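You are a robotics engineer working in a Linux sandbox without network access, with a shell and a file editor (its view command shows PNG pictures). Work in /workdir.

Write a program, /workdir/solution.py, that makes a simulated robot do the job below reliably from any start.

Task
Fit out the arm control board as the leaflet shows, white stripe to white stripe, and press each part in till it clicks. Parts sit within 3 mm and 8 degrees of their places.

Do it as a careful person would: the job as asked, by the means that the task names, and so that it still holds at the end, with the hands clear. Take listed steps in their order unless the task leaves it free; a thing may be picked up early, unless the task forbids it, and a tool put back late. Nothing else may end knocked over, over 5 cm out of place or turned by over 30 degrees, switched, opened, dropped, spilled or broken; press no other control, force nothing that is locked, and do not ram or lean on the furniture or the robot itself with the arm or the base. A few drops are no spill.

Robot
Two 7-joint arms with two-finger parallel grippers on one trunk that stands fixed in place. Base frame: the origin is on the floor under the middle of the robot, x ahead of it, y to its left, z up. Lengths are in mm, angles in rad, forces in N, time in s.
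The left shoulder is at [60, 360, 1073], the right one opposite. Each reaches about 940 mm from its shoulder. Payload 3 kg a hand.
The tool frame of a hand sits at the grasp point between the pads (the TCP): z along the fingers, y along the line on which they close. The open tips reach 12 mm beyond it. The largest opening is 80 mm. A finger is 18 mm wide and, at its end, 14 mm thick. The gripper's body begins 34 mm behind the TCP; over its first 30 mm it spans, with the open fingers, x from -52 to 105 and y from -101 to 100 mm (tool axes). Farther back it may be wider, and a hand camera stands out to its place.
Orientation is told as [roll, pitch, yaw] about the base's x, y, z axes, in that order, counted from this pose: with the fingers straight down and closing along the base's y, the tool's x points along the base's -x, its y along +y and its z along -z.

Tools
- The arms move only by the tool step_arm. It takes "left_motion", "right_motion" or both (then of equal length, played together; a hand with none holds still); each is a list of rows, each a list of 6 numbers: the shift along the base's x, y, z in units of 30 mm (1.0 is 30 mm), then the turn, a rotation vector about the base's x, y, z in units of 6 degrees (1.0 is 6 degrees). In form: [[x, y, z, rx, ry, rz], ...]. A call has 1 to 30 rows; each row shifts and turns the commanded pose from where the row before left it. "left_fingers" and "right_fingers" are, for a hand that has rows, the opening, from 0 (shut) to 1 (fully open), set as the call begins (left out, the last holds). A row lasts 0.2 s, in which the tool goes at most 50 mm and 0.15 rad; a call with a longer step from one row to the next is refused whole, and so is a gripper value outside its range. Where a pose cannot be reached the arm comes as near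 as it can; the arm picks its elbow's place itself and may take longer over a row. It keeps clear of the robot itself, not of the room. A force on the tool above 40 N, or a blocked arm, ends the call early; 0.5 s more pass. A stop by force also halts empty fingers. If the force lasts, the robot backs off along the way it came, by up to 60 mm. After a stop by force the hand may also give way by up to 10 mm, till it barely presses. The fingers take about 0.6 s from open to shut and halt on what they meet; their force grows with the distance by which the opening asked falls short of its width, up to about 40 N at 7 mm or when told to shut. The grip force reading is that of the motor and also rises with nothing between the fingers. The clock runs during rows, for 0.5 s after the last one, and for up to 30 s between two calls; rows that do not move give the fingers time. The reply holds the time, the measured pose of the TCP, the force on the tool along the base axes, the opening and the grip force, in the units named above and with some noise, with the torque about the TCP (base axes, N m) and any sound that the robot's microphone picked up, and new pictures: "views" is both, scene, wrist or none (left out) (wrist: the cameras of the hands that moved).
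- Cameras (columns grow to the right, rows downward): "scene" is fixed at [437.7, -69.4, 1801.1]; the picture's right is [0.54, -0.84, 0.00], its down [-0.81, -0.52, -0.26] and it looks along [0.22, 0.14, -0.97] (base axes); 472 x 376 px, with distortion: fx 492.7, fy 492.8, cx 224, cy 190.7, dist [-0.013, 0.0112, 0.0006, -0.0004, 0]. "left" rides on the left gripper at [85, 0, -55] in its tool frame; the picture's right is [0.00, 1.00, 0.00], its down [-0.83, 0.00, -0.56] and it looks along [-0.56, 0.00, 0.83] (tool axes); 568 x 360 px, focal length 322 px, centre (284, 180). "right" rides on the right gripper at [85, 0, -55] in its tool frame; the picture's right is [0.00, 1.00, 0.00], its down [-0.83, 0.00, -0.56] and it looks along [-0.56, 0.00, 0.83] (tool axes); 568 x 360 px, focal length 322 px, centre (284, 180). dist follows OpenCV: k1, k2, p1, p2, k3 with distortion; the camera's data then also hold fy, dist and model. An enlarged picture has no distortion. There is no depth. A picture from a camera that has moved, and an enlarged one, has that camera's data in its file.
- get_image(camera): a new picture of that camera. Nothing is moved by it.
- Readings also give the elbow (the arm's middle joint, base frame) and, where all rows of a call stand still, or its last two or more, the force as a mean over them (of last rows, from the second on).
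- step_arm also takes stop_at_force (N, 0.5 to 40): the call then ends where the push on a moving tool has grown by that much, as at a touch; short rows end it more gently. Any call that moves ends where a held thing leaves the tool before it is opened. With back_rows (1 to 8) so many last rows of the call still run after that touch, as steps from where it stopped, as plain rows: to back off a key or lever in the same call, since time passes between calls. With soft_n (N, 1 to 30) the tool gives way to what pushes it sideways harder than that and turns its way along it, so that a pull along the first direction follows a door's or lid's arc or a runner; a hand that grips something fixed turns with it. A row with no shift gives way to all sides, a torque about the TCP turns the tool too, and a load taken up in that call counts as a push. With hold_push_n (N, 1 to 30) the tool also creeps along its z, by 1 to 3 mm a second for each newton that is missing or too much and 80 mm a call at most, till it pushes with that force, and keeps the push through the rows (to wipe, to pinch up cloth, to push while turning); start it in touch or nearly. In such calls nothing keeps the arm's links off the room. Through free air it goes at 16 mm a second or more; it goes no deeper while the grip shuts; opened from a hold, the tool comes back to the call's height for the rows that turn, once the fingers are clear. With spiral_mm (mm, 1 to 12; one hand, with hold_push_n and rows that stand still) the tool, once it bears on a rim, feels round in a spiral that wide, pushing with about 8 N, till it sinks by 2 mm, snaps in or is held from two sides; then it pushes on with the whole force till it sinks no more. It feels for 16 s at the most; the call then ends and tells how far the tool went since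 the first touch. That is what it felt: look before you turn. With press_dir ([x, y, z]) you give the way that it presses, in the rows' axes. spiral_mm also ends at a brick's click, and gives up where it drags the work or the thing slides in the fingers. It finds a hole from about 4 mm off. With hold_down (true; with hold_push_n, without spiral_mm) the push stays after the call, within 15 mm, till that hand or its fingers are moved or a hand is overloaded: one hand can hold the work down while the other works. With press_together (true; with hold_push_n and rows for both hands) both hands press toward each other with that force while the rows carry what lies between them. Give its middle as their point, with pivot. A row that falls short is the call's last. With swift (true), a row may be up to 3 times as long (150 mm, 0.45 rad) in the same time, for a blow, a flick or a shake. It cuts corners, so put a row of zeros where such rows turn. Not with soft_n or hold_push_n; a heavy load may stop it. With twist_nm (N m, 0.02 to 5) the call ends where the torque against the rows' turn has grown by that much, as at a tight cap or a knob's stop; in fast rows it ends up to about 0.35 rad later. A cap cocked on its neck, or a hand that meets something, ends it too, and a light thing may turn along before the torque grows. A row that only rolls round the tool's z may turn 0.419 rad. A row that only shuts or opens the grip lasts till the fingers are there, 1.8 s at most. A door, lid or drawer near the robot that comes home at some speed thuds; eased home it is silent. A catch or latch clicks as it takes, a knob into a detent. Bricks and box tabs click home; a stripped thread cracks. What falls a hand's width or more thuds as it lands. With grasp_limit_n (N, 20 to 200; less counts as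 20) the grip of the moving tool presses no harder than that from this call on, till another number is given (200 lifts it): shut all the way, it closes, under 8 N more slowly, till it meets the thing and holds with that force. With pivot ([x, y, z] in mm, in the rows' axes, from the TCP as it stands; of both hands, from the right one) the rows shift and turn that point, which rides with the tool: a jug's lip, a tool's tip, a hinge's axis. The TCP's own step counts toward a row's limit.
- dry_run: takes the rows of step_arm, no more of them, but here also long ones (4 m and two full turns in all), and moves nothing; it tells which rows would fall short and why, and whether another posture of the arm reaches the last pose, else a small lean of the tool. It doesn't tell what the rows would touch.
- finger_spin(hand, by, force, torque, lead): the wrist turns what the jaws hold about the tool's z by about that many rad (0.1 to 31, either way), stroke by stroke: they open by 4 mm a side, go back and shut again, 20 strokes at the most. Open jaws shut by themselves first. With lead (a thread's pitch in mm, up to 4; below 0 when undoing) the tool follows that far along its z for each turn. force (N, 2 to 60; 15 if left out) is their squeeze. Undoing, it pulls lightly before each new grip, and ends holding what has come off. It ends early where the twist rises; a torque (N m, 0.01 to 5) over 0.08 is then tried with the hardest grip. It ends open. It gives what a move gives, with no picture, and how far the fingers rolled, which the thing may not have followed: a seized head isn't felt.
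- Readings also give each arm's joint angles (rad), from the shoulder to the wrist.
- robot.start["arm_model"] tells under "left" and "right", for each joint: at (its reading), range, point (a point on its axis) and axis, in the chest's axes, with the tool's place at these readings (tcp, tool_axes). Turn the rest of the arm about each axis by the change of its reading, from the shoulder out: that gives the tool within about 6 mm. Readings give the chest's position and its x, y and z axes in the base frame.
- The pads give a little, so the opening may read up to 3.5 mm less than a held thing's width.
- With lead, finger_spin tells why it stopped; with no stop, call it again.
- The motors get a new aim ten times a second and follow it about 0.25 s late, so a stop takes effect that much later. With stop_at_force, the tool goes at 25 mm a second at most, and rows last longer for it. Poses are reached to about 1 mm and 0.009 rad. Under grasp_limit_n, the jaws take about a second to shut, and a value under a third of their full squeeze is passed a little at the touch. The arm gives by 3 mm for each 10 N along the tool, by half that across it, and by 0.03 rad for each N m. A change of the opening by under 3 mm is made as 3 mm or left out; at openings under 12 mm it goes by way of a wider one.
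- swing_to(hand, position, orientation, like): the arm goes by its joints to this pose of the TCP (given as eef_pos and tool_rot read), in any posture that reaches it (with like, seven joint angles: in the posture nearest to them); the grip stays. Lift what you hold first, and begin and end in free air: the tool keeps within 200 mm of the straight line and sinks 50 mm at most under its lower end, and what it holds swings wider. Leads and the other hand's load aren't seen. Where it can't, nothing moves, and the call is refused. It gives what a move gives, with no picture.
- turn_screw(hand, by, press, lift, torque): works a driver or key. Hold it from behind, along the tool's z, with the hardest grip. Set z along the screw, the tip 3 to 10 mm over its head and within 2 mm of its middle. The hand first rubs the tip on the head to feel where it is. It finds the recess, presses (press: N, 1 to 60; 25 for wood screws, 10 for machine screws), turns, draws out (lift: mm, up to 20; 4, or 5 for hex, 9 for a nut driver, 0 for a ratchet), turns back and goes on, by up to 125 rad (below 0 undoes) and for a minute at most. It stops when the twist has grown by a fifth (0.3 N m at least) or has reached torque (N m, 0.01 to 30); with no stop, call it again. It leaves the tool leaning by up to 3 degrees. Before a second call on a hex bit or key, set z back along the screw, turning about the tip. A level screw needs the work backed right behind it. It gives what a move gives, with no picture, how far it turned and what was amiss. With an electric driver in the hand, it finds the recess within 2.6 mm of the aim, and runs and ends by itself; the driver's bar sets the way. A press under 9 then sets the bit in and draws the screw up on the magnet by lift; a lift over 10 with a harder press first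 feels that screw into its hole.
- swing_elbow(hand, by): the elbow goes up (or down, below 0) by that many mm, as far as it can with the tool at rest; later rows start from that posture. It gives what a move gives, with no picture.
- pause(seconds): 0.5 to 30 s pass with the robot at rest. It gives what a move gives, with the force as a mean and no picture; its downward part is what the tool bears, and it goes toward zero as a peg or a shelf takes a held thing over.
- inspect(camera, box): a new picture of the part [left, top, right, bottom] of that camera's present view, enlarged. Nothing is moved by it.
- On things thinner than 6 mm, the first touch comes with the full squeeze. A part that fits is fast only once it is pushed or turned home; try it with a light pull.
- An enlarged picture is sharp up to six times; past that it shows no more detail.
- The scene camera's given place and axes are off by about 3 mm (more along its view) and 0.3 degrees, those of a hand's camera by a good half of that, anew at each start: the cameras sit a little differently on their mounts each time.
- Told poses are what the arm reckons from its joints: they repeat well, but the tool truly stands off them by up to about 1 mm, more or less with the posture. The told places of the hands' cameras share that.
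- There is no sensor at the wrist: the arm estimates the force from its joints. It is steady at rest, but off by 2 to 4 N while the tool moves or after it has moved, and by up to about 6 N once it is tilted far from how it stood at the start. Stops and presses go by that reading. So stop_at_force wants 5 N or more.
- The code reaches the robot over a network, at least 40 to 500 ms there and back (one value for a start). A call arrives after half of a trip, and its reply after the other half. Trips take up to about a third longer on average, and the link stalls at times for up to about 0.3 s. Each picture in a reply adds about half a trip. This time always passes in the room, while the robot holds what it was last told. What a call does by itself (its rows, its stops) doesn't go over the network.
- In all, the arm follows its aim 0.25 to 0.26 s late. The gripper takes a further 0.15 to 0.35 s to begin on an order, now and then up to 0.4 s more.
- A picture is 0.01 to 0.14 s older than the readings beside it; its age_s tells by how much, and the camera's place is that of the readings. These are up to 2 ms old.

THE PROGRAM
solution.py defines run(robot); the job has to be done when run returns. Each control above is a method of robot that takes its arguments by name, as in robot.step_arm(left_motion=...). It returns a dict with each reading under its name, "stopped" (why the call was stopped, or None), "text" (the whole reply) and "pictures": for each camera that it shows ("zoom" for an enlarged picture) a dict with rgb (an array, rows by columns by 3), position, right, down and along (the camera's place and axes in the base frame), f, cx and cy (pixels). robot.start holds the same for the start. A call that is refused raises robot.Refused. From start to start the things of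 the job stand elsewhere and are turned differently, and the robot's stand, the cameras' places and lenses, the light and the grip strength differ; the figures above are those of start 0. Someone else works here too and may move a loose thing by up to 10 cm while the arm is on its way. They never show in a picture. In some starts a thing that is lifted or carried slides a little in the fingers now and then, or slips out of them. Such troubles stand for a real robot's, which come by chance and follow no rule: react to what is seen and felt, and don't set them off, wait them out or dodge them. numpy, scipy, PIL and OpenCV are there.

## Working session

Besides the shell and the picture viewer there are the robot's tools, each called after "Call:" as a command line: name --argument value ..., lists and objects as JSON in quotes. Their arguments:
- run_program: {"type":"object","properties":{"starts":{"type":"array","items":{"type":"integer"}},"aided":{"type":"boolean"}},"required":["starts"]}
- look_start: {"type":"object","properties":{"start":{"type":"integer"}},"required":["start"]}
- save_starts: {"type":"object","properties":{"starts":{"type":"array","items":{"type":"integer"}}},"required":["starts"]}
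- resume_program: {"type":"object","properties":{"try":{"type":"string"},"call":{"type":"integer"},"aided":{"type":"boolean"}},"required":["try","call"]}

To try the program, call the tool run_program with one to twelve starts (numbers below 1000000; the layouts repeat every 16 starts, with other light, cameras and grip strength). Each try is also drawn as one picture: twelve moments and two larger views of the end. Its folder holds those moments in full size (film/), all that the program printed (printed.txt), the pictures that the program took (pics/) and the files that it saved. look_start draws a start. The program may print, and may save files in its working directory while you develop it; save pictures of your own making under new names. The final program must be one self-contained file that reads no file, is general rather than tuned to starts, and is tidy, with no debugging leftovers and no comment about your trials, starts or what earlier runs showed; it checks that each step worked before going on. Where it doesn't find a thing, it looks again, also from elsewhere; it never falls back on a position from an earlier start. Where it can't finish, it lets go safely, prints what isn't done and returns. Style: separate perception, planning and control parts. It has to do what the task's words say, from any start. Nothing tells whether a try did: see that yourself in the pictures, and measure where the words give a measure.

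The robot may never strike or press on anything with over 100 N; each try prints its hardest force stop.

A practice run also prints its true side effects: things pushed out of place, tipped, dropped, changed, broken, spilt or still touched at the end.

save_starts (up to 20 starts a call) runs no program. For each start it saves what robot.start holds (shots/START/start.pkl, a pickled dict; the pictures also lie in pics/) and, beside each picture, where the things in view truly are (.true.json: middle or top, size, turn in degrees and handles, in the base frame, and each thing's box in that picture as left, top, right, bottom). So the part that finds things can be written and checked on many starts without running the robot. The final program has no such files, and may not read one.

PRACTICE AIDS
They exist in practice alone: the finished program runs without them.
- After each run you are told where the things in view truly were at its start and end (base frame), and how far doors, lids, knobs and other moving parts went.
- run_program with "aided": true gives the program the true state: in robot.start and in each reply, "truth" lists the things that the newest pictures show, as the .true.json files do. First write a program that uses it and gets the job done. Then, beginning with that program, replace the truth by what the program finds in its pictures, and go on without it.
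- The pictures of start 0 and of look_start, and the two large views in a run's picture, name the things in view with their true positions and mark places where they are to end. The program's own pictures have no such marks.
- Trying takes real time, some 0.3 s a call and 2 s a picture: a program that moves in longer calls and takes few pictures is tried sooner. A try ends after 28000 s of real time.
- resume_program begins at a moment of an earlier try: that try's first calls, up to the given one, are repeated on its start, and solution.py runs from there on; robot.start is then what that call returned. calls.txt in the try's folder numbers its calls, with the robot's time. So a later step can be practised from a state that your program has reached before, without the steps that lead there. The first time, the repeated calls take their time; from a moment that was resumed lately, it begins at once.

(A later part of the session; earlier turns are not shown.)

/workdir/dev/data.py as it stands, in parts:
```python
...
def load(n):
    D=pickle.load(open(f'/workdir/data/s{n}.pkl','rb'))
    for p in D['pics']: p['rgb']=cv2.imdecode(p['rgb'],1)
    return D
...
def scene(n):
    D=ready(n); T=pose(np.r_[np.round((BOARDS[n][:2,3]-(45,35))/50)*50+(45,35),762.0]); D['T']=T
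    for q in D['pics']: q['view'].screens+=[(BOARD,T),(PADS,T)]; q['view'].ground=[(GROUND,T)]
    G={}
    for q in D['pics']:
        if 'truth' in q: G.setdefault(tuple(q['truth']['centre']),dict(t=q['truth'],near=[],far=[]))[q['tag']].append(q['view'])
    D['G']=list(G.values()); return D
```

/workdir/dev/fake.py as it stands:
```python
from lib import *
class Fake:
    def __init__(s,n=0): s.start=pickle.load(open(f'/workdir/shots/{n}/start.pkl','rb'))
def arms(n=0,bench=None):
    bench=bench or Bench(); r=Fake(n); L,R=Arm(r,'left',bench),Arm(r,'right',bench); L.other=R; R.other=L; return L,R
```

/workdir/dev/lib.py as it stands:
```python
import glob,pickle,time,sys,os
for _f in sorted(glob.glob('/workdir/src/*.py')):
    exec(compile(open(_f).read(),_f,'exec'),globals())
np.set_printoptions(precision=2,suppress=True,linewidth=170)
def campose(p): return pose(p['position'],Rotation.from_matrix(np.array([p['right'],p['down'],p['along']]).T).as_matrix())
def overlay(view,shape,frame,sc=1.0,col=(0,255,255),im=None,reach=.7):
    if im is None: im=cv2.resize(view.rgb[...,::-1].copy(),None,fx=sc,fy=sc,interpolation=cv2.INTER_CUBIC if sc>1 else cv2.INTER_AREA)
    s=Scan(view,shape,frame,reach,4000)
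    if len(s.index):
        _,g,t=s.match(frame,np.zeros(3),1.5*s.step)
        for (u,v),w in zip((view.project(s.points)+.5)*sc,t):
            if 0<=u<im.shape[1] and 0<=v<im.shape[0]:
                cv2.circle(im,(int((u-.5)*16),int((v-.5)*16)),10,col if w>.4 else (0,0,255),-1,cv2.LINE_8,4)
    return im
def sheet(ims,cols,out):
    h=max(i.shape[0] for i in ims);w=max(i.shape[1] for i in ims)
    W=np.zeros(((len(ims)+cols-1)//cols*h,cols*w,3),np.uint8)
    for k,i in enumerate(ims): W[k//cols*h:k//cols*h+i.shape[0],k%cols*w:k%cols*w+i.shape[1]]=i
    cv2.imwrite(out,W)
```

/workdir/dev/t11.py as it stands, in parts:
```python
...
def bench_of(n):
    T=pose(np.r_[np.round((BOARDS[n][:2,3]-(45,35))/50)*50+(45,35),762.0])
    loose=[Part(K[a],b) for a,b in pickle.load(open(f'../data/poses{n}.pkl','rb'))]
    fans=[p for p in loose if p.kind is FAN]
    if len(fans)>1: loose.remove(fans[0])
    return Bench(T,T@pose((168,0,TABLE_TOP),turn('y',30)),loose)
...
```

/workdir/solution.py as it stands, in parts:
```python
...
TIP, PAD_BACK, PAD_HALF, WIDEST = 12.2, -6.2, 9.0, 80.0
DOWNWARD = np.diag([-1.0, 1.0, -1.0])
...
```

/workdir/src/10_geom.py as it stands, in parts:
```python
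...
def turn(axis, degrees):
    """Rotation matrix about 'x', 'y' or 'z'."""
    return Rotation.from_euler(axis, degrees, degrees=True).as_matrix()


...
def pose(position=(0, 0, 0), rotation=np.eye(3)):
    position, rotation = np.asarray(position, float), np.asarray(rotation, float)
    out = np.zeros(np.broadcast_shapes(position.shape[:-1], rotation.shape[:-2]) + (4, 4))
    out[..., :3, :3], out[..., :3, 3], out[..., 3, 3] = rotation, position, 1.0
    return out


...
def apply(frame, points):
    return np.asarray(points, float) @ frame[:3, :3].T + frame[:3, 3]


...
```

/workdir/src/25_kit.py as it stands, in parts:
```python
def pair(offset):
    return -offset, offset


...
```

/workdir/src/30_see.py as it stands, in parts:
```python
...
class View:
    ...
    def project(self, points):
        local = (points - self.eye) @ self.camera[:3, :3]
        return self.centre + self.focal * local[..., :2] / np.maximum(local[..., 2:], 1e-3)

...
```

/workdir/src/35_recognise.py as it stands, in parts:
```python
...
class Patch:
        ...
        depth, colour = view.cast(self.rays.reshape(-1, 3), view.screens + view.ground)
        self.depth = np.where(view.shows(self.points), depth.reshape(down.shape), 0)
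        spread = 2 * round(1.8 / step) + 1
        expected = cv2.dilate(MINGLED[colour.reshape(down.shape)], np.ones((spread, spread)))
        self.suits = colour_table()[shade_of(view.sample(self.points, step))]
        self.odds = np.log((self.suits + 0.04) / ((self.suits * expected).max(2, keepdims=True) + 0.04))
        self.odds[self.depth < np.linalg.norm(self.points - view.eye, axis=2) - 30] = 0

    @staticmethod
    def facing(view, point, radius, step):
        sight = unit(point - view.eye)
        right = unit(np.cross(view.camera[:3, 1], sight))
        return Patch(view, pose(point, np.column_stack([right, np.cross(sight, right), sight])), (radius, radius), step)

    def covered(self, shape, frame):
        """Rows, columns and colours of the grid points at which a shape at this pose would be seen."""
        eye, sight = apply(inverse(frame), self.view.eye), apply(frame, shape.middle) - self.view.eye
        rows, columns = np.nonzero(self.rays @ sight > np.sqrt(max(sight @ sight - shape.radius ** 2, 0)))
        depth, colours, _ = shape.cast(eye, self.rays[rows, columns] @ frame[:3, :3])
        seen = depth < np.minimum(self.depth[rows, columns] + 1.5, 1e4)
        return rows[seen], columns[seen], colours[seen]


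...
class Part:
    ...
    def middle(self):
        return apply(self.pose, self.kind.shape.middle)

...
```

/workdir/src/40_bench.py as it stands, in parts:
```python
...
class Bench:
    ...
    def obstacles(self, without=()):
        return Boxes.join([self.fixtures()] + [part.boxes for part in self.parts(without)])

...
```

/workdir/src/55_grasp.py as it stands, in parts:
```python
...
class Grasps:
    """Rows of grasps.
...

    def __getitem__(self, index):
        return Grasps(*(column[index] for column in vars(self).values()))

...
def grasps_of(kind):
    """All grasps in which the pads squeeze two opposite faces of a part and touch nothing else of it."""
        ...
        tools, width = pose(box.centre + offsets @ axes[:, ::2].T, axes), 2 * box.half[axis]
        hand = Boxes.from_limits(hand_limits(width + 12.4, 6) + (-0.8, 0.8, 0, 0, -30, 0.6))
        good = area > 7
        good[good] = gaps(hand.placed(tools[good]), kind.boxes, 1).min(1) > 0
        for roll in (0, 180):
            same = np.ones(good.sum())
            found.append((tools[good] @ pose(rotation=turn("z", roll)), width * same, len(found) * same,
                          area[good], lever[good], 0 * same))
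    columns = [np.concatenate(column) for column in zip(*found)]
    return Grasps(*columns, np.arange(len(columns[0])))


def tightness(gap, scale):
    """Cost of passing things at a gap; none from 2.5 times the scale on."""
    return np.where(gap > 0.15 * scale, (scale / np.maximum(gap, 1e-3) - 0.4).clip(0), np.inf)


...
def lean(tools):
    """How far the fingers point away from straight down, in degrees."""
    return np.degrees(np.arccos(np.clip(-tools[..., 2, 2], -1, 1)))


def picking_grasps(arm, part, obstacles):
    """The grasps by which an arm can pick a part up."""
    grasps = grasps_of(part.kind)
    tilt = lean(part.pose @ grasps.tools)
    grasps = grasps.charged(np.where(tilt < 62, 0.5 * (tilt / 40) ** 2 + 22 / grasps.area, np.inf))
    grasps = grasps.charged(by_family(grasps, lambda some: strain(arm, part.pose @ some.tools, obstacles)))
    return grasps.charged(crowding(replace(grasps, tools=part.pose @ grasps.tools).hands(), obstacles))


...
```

View /workdir/tmp/a.png

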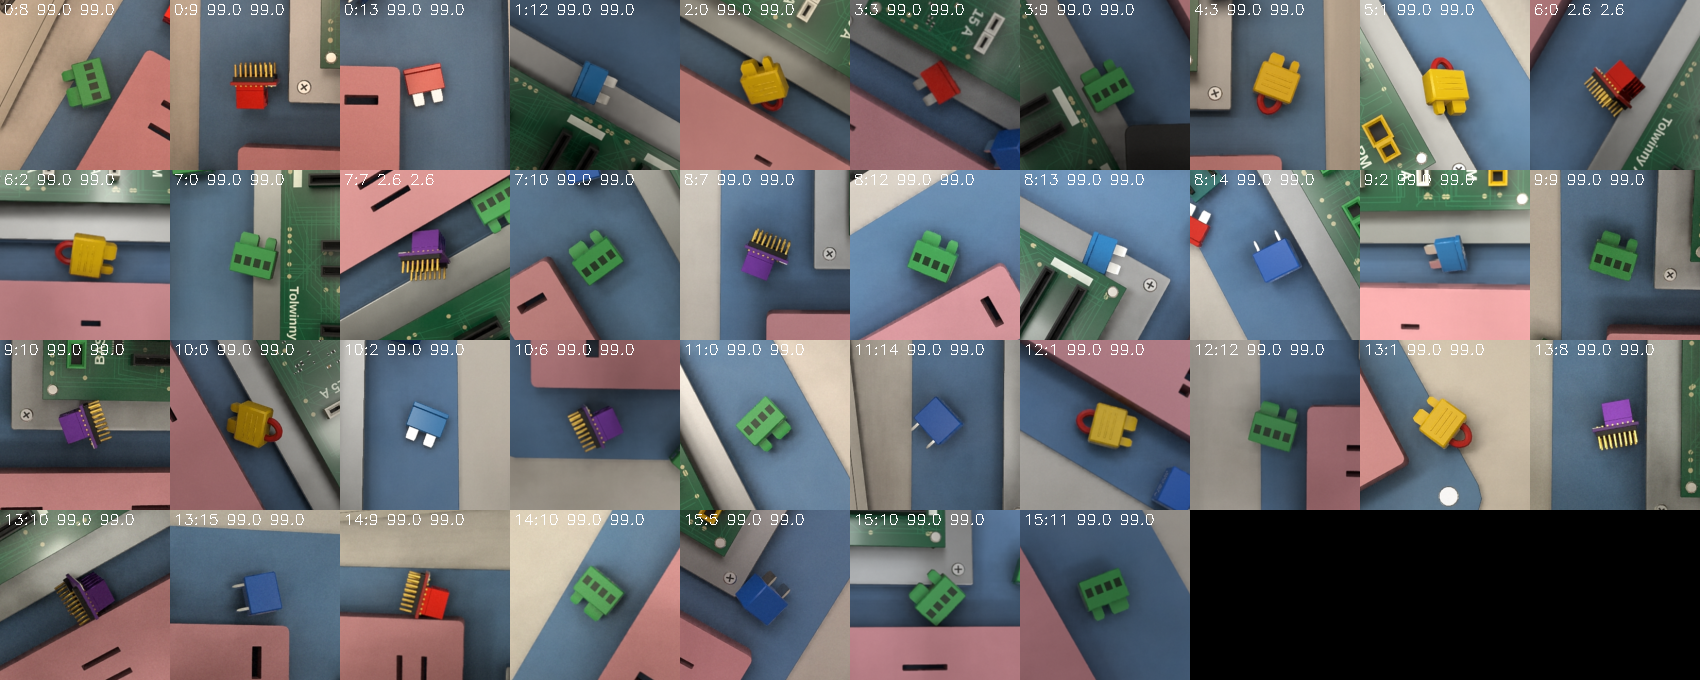

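```bash
cd /workdir && python - <<'E'
s=open('src/55_grasp.py').read()
s=s.replace('''def tightness(''','''def pinches_of(part):
    """Grasps from above across whatever stands out of a part as it lies, good enough to move it elsewhere."""
    shape = part.kind.shape
    points = np.vstack([shape.corners, shape.edge_points[:900]]) - shape.middle
    leans = ((0, 0), (0, 18), (0, -18), (0, 35), (0, -35), (15, 0), (-15, 0), (30, 0), (-30, 0))
    found = []
    for yaw, tilt in itertools.product(np.arange(0, 180, 7.5), leans):
        axes = part.pose[:3, :3].T @ Rotation.from_euler("ZXY", (yaw, *tilt), degrees=True).as_matrix() @ DOWNWARD
        x, y, z = (points @ axes).T
        depths = z.max() - 0.4 - TIP - np.array([0, 1, 2, 3.5, 5, 7, 9, 12])
        offsets = np.array(list(itertools.product(np.arange(-8, 9, 2.0), depths)))
        beside, ahead = np.abs(x - offsets[:, :1]), z - offsets[:, 1:]
        on_pad = (beside < PAD_HALF + 0.7) & (ahead > PAD_BACK) & (ahead < TIP + 0.5)
        well_on = (beside < PAD_HALF - 1.6) & (ahead > PAD_BACK + 2) & (ahead < TIP - 1.3)
        reach, spans = [], []
        for outward in pair(y):
            reach.append(np.where(on_pad, outward, -99).max(1))
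            touch = well_on & (outward > reach[-1][:, None] - 0.7)
            spans.append([[np.where(touch, way * along, -999).max(1) for way in pair(1)] for along in (x, z)])
        first, second = np.array(spans)
        apart = np.linalg.norm((-first - second[:, ::-1]).max(1).clip(0), axis=0)
        width = reach[0] + reach[1]
        skew = np.degrees(np.arctan2(apart, width))
        good = (skew < 33) & (width > 4) & (width < 66)
        middles = np.column_stack([offsets[:, 0], (reach[1] - reach[0]) / 2, offsets[:, 1]])
        tools, width = pose(shape.middle + middles[good] @ axes.T, axes), width[good]
        cost = (skew / 20) ** 2 + (offsets[:, 0] / 10) ** 2 + 0.07 * (depths[0] - offsets[:, 1])
        cost = cost[good] + 1 + (tilt[0] / 35) ** 2
        for roll in (0, 180):
            same = np.ones(len(width))
            found.append((tools @ pose(rotation=turn("z", roll)), width, len(found) * same, 30 * same, 99 * same, cost))
    return Grasps.stack(found)


def tightness(''')
s=s.replace('''    columns = [np.concatenate(column) for column in zip(*found)]
    return Grasps(*columns, np.arange(len(columns[0])))
''','''    return Grasps.stack(found)
''')
s=s.replace('''    def __getitem__(self, index):
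        return Grasps(''','''    @staticmethod
    def stack(groups):
        columns = [np.concatenate(column) for column in zip(*groups)]
        return Grasps(*columns, np.arange(len(columns[0])))

    def __getitem__(self, index):
        return Grasps(''')
s=s.replace('''def picking_grasps(arm, part, obstacles):
    """The grasps by which an arm can pick a part up."""
    grasps = grasps_of(part.kind)
''','''def picking_grasps(arm, part, grasps, obstacles):
    """Those of the grasps by which an arm can pick a part up."""
''')
open('src/55_grasp.py','w').write(s)
E
cd dev; export OPENBLAS_NUM_THREADS=1; cat > t12.py <<'E'
from t11 import *
from data import *
ims=[]
for a_ in sys.argv[2:]:
    n,k=map(int,a_.split(':'))
    B=bench_of(n); L,R=arms(n,B); part=B.loose[k]; ob=B.obstacles([part]); t0=time.time(); P=pinches_of(part); t1=time.time()
    G=picking_grasps(L if part.middle[1]>0 else R,part,P,ob)
    D=scene(n); g=min(D['G'],key=lambda g:np.linalg.norm(g['t']['centre']-part.middle)); v=g['near'][0]; im=v.rgb[...,::-1].copy()
    if len(G):
        T=part.pose@G.tools[0]
        for s in(-1,1): cv2.polylines(im,[v.project(apply(T,[(x,s*(G.width[0]/2+y),10) for x,y in((-8.8,0),(8.8,0),(8.8,14.3),(-8.8,14.3))])).astype(np.int32)],True,(255,255,0),2)
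    u,w=v.project(part.middle).astype(int); im=cv2.resize(cv2.getRectSubPix(im,(300,300),(int(u),int(w))),(170,170),interpolation=cv2.INTER_AREA)
    cv2.putText(im,f'{n}:{k} '+(f'{G.cost[0]:.1f} L{lean(T):.0f}' if len(G) else '-'),(3,14),0,.5,(255,255,255)); ims.append(im)
print(t1-t0)
pickle.dump(ims,open(f'../tmp/{sys.argv[1]}.pkl','wb'))
E
python t12.py x1 0:8 0:9 0:13 1:12 2:0 3:3 3:9 4:3 5:1 6:0 6:2 7:0 7:7 7:10 8:7 8:12 8:13 8:14 9:2 & python t12.py x2 9:9 9:10 10:0 10:2 10:6 11:0 11:14 12:1 12:12 13:1 13:8 13:10 13:15 14:9 14:10 15:5 15:10 15:11; wait; python -c "
from lib import *
ims=pickle.load(open('../tmp/x1.pkl','rb'))+pickle.load(open('../tmp/x2.pkl','rb')); print(len(ims)); sheet(ims,10,'../tmp/a.png')"
```

```text
[38384, 23380, 23380, 22640, 29452, 41812, 29504, 29504, 21630, 38456] 11.597933769226074
0.4339625835418701
[38384, 23380, 23380, 22640, 29452, 41812, 29504, 29504, 21630, 38456] 11.484772205352783
0.2879478931427002
37
```

View /workdir/tmp/a.png

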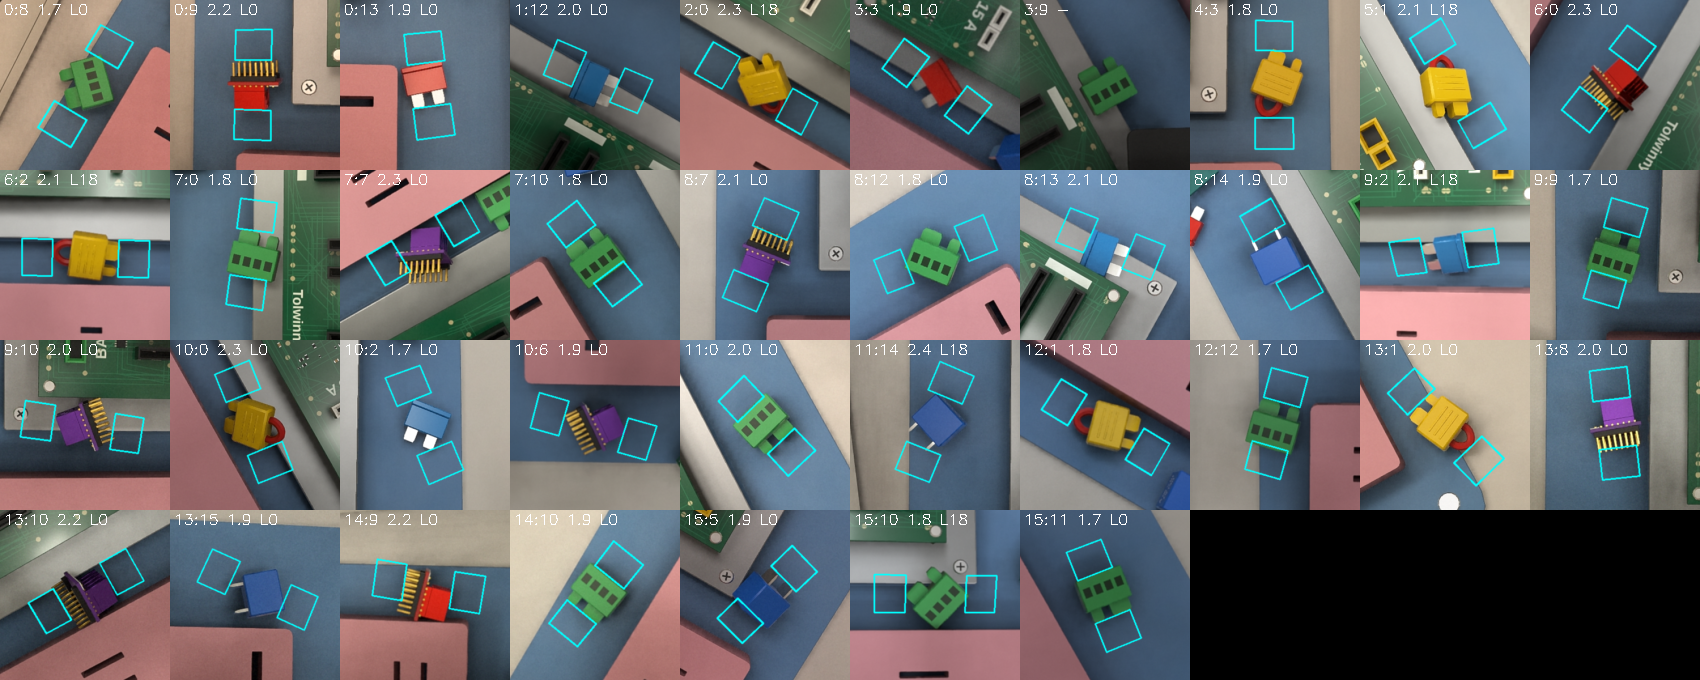

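```bash
cd /workdir; ls -la . src dev; wc -l src/*; cat src/00_head.py src/10_geom.py
```

```text
.:
total 96
drwxr-xr-x 10 agent agent  4096 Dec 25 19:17 .
drwxr-xr-x 22 root  root   4096 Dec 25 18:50 ..
drwxr-xr-x  2 agent agent  4096 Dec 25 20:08 data
drwxr-xr-x  2 agent agent  4096 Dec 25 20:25 dev
drwxr-xr-x  2 agent agent  4096 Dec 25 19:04 pics
drwxr-xr-x 41 agent agent  4096 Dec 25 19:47 runs
drwxr-xr-x 18 agent agent  4096 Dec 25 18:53 shots
-rw-r--r--  1 agent agent 48237 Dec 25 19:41 solution.py
drwxr-xr-x  2 agent agent  4096 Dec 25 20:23 src
drwxr-xr-x  3 agent agent  4096 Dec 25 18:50 start0
-rw-r--r--  1 agent agent   735 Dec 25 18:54 tab.py
drwxr-xr-x  2 agent agent  4096 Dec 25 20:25 tmp

dev:
total 112
drwxr-xr-x  2 agent agent 4096 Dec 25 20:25 .
drwxr-xr-x 10 agent agent 4096 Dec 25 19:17 ..
-rw-r--r--  1 agent agent  317 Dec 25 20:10 all7.sh
-rw-r--r--  1 agent agent  378 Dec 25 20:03 bad.py
-rw-r--r--  1 agent agent 3436 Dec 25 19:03 base.py
-rw-r--r--  1 agent agent 1531 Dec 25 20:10 data.py
-rw-r--r--  1 agent agent  263 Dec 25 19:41 fake.py
-rw-r--r--  1 agent agent 1150 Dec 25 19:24 lib.py
-rw-r--r--  1 agent agent  567 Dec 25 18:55 mont.py
-rw-r--r--  1 agent agent  287 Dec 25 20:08 pick.py
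-rw-r--r--  1 agent agent 6892 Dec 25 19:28 pmodels.py
-rw-r--r--  1 agent agent 3337 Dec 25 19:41 probe2.py
-rw-r--r--  1 agent agent 1417 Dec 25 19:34 probe3.py
-rw-r--r--  1 agent agent 2532 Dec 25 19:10 probe_base.py
-rw-r--r--  1 agent agent  901 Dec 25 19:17 show.py
-rw-r--r--  1 agent agent 1785 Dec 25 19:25 t1.py
-rw-r--r--  1 agent agent 1335 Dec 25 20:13 t10.py
-rw-r--r--  1 agent agent 1522 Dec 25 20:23 t11.py
-rw-r--r--  1 agent agent  987 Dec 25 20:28 t12.py
-rw-r--r--  1 agent agent  511 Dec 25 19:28 t2.py
-rw-r--r--  1 agent agent  672 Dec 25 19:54 t3.py
-rw-r--r--  1 agent agent 2682 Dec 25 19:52 t4.py
-rw-r--r--  1 agent agent 1569 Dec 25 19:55 t5.py
-rw-r--r--  1 agent agent  726 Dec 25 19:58 t6.py
-rw-r--r--  1 agent agent 1261 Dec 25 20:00 t7.py
-rw-r--r--  1 agent agent 1921 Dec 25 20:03 t8.py
-rw-r--r--  1 agent agent  950 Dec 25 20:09 t9.py

src:
total 116
drwxr-xr-x  2 agent agent  4096 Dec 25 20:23 .
drwxr-xr-x 10 agent agent  4096 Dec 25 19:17 ..
-rw-r--r--  1 agent agent   640 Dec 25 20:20 00_head.py
-rw-r--r--  1 agent agent  8257 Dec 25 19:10 10_geom.py
-rw-r--r--  1 agent agent  4629 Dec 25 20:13 20_solid.py
-rw-r--r--  1 agent agent  8690 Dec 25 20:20 25_kit.py
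-rw-r--r--  1 agent agent  2181 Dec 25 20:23 27_hand.py
-rw-r--r--  1 agent agent 12858 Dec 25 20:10 30_see.py
-rw-r--r--  1 agent agent 11430 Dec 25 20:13 35_recognise.py
-rw-r--r--  1 agent agent  1992 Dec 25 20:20 37_find.py
-rw-r--r--  1 agent agent  1795 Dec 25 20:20 40_bench.py
-rw-r--r--  1 agent agent  5819 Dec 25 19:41 50_route.py
-rw-r--r--  1 agent agent 13040 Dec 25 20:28 55_grasp.py
-rw-r--r--  1 agent agent  5853 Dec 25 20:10 60_arm.py
   18 src/00_head.py
  183 src/10_geom.py
   88 src/20_solid.py
  194 src/25_kit.py
   46 src/27_hand.py
  248 src/30_see.py
  224 src/35_recognise.py
   37 src/37_find.py
   39 src/40_bench.py
  112 src/50_route.py
  259 src/55_grasp.py
  131 src/60_arm.py
 1579 total
"""Fit out the arm control board.

The parts lie strewn about, mostly on their sides.  Each one is measured with a hand camera,
picked up, passed from hand to hand until it is held from its top, and pressed into its socket.

Sections: geometry, models, perception, planning, control, the job.
Lengths are in mm.  A pose is a 4 x 4 matrix; poses are in the base frame unless named otherwise.
"""
import copy
import itertools
from dataclasses import dataclass, field, replace
from functools import cache, cached_property

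import cv2
import numpy as np
from scipy.spatial import ConvexHull
from scipy.spatial.transform import Rotation, Slerp

# ======================================================================================
# Geometry
# ======================================================================================

UP = np.array([0.0, 0.0, 1.0])


def unit(v):
    v = np.asarray(v, float)
    return v / np.maximum(np.linalg.norm(v, axis=-1, keepdims=True), 1e-12)


def turn(axis, degrees):
    """Rotation matrix about 'x', 'y' or 'z'."""
    return Rotation.from_euler(axis, degrees, degrees=True).as_matrix()


def rotvec(matrix):
    return Rotation.from_matrix(matrix).as_rotvec()


def from_rotvec(vector):
    return Rotation.from_rotvec(vector).as_matrix()


def pose(position=(0, 0, 0), rotation=np.eye(3)):
    position, rotation = np.asarray(position, float), np.asarray(rotation, float)
    out = np.zeros(np.broadcast_shapes(position.shape[:-1], rotation.shape[:-2]) + (4, 4))
    out[..., :3, :3], out[..., :3, 3], out[..., 3, 3] = rotation, position, 1.0
    return out


def inverse(frame):
    back = np.swapaxes(frame[..., :3, :3], -1, -2)
    return pose(-(back @ frame[..., :3, 3:])[..., 0], back)


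def apply(frame, points):
    return np.asarray(points, float) @ frame[:3, :3].T + frame[:3, 3]


def shifted(frame, offset):
    """The pose moved by an offset along the base axes."""
    return pose(frame[..., :3, 3] + offset, frame[..., :3, :3])


def backed(frame, distance):
    """The tool pose drawn back along its fingers."""
    return frame @ pose((0, 0, -distance))


def difference(a, b):
    """Distance in mm and angle in degrees between two poses."""
    angle = np.linalg.norm(rotvec(a[:3, :3].T @ b[:3, :3]))
    return np.linalg.norm(a[:3, 3] - b[:3, 3]), np.degrees(angle)


def blend(a, b, shares):
    """Poses on the straight way from a to b."""
    shares = np.asarray(shares, float)[:, None]
    spin = from_rotvec(shares * rotvec(b[:3, :3] @ a[:3, :3].T))
    return pose(a[:3, 3] + shares * (b[:3, 3] - a[:3, 3]), spin @ a[:3, :3])


@dataclass
class Boxes:
    """Oriented boxes; the last leading axis counts the boxes of one body."""
    centre: np.ndarray
    axes: np.ndarray
    half: np.ndarray

    @staticmethod
    def from_limits(limits):
        """From rows of (x0, x1, y0, y1, z0, z1)."""
        limits = np.asarray(limits, float)
        low, high = limits[..., 0::2], limits[..., 1::2]
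        return Boxes((low + high) / 2, np.broadcast_to(np.eye(3), low.shape + (3,)), np.abs(high - low) / 2)

    @staticmethod
    def join(groups):
        return Boxes(*(np.concatenate([getattr(g, name) for g in groups]) for name in ("centre", "axes", "half")))

    def __getitem__(self, index):
        return Boxes(self.centre[index], self.axes[index], self.half[index])

    def placed(self, frames):
        rotation = frames[..., None, :3, :3]
        centre = (rotation @ self.centre[..., None])[..., 0] + frames[..., None, :3, 3]
        return Boxes(centre, rotation @ self.axes, np.broadcast_to(self.half, centre.shape))

    def near(self, point, radius):
        local = np.abs(((point - self.centre)[:, None, :] @ self.axes)[:, 0])
        return self[np.linalg.norm(np.maximum(local - self.half, 0), axis=1) < radius]


def pair_gaps(a, b):
    """Width of the best separating slab between boxes a[i] and b[i]; below zero they overlap."""
    relative = np.swapaxes(a.axes, -1, -2) @ b.axes
    size = np.abs(relative)
    offset = ((b.centre - a.centre)[:, None, :] @ a.axes)[:, 0]
    gap = (np.abs(offset) - a.half - (size @ b.half[..., None])[..., 0]).max(1)
    offset_b = (offset[:, None, :] @ relative)[:, 0]
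    gap = np.maximum(gap, (np.abs(offset_b) - b.half - (a.half[:, None, :] @ size)[:, 0]).max(1))
    rest_b = b.half[:, None, [1, 2, 0]] * size[:, :, [2, 0, 1]] + b.half[:, None, [2, 0, 1]] * size[:, :, [1, 2, 0]]
    for i, j, k in ((0, 1, 2), (1, 2, 0), (2, 0, 1)):
        length = np.sqrt(np.maximum(1 - relative[:, i] ** 2, 1e-9))
        reach = a.half[:, j, None] * size[:, k] + a.half[:, k, None] * size[:, j] + rest_b[:, i]
        apart = np.abs(offset[:, k, None] * relative[:, j] - offset[:, j, None] * relative[:, k]) - reach
        gap = np.maximum(gap, np.where(length > 0.05, apart / length, -1e9).max(1))
    return gap


def gaps(bodies, obstacles, limit=12.0):
    """For each box of each body, its distance from the nearest obstacle, up to a limit."""
    shape = bodies.centre.shape[:-1]
    flat = Boxes(bodies.centre.reshape(-1, 3), bodies.axes.reshape(-1, 3, 3), bodies.half.reshape(-1, 3))
    radius = np.linalg.norm(flat.half, axis=1)
    out = np.full(len(radius), float(limit))
    for centre, axes, half in zip(obstacles.centre, obstacles.axes, obstacles.half):
        outside = np.maximum(np.abs((flat.centre - centre) @ axes) - half, 0)
        close = np.flatnonzero(np.linalg.norm(outside, axis=1) - radius < out)
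        if len(close):
            other = Boxes(centre[None], axes[None], half[None])
            out[close] = np.minimum(out[close], pair_gaps(flat[close], other))
    return out.reshape(shape)


class Chain:
    """Kinematics of one arm, from the joint axes that the robot tells."""

    REST = np.array([0.3, 0.2, 0.1, 2.1, 0.0, 0.8, -0.8])
    STIFFNESS = np.array([0.0, 0.0, 1.0, 0.0, 0.1, 0.0, 0.1])
    LEVER = 300.0

    def __init__(self, model, chest):
        self.zero = np.array(model["at"])
        self.low, self.high = np.array(model["range"]).T
        self.points = apply(chest, model["point"])
        self.axes = unit(np.array(model["axis"]) @ chest[:3, :3].T)
        self.tool = chest @ pose(model["tcp"], Rotation.from_matrix(np.array(model["tool_axes"]).T).as_matrix())

    def forward(self, joints):
        """Tool poses, with a point on each joint and its axis, for rows of joint angles."""
        rotation, shift = np.eye(3)[None], np.zeros((len(joints), 3))
        points, axes = [], []
        for point, axis, angle in zip(self.points, self.axes, (joints - self.zero).T):
            points.append(rotation @ point + shift)
            axes.append(np.broadcast_to(rotation @ axis, shift.shape))
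            cross = np.cross(np.eye(3), axis)
            angle = angle[:, None, None]
            rotation = rotation @ (np.eye(3) + np.sin(angle) * cross + (1 - np.cos(angle)) * (cross @ cross))
            shift = points[-1] - rotation @ point
        return pose(shift, rotation) @ self.tool, np.stack(points, 1), np.stack(axes, 1)

    def solve(self, targets):
        """Joint angles for tool poses, and how far they stay from the limits (below zero: out of reach)."""
        joints = np.tile(self.REST, (len(targets), 1))
        middle = (self.low[6] + self.high[6]) / 2
        for step in range(26):
            tools, points, axes = self.forward(joints)
            if step == 0:
                across = np.einsum("ni,nij->nj", targets[:, :3, 0], tools[:, :3, :3])
                joints[:, 6] += np.arctan2(across[:, 1], across[:, 0]) * (axes[:, 6] * tools[:, :3, 2]).sum(1)
                continue
            error = np.hstack([(targets[:, :3, 3] - tools[:, :3, 3]) / self.LEVER,
                               rotvec(targets[:, :3, :3] @ np.swapaxes(tools[:, :3, :3], 1, 2))])
            jacobian = np.concatenate([np.cross(axes, tools[:, None, :3, 3] - points) / self.LEVER, axes], 2)
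            gram = np.swapaxes(jacobian, 1, 2) @ jacobian + 0.003 * np.eye(6)
            drift = np.zeros_like(joints)
            if step < 20:
                crowding = np.maximum(self.low + 0.3 - joints, 0) - np.maximum(joints - self.high + 0.3, 0)
                drift = 0.3 * self.STIFFNESS * (self.REST - joints) + (0.8 * crowding if step > 9 else 0)
            wanted = error - (drift[:, None, :] @ jacobian)[:, 0]
            move = drift + (jacobian @ np.linalg.solve(gram, wanted[..., None]))[..., 0]
            joints += move / np.maximum(1, np.abs(move).max(1, keepdims=True) / 0.5)
            if step < 10:
                joints[:, 6] = (joints[:, 6] - middle + np.pi) % (2 * np.pi) - np.pi + middle
            joints[:, :6] = np.clip(joints[:, :6], self.low[:6], self.high[:6])
        room = np.minimum(joints - self.low, self.high - joints)
        room[:, 3] = np.minimum(room[:, 3], joints[:, 3] - 0.62)
        return joints, np.where(np.abs(error).max(1) < 0.01, room.min(1), -1.0)
```

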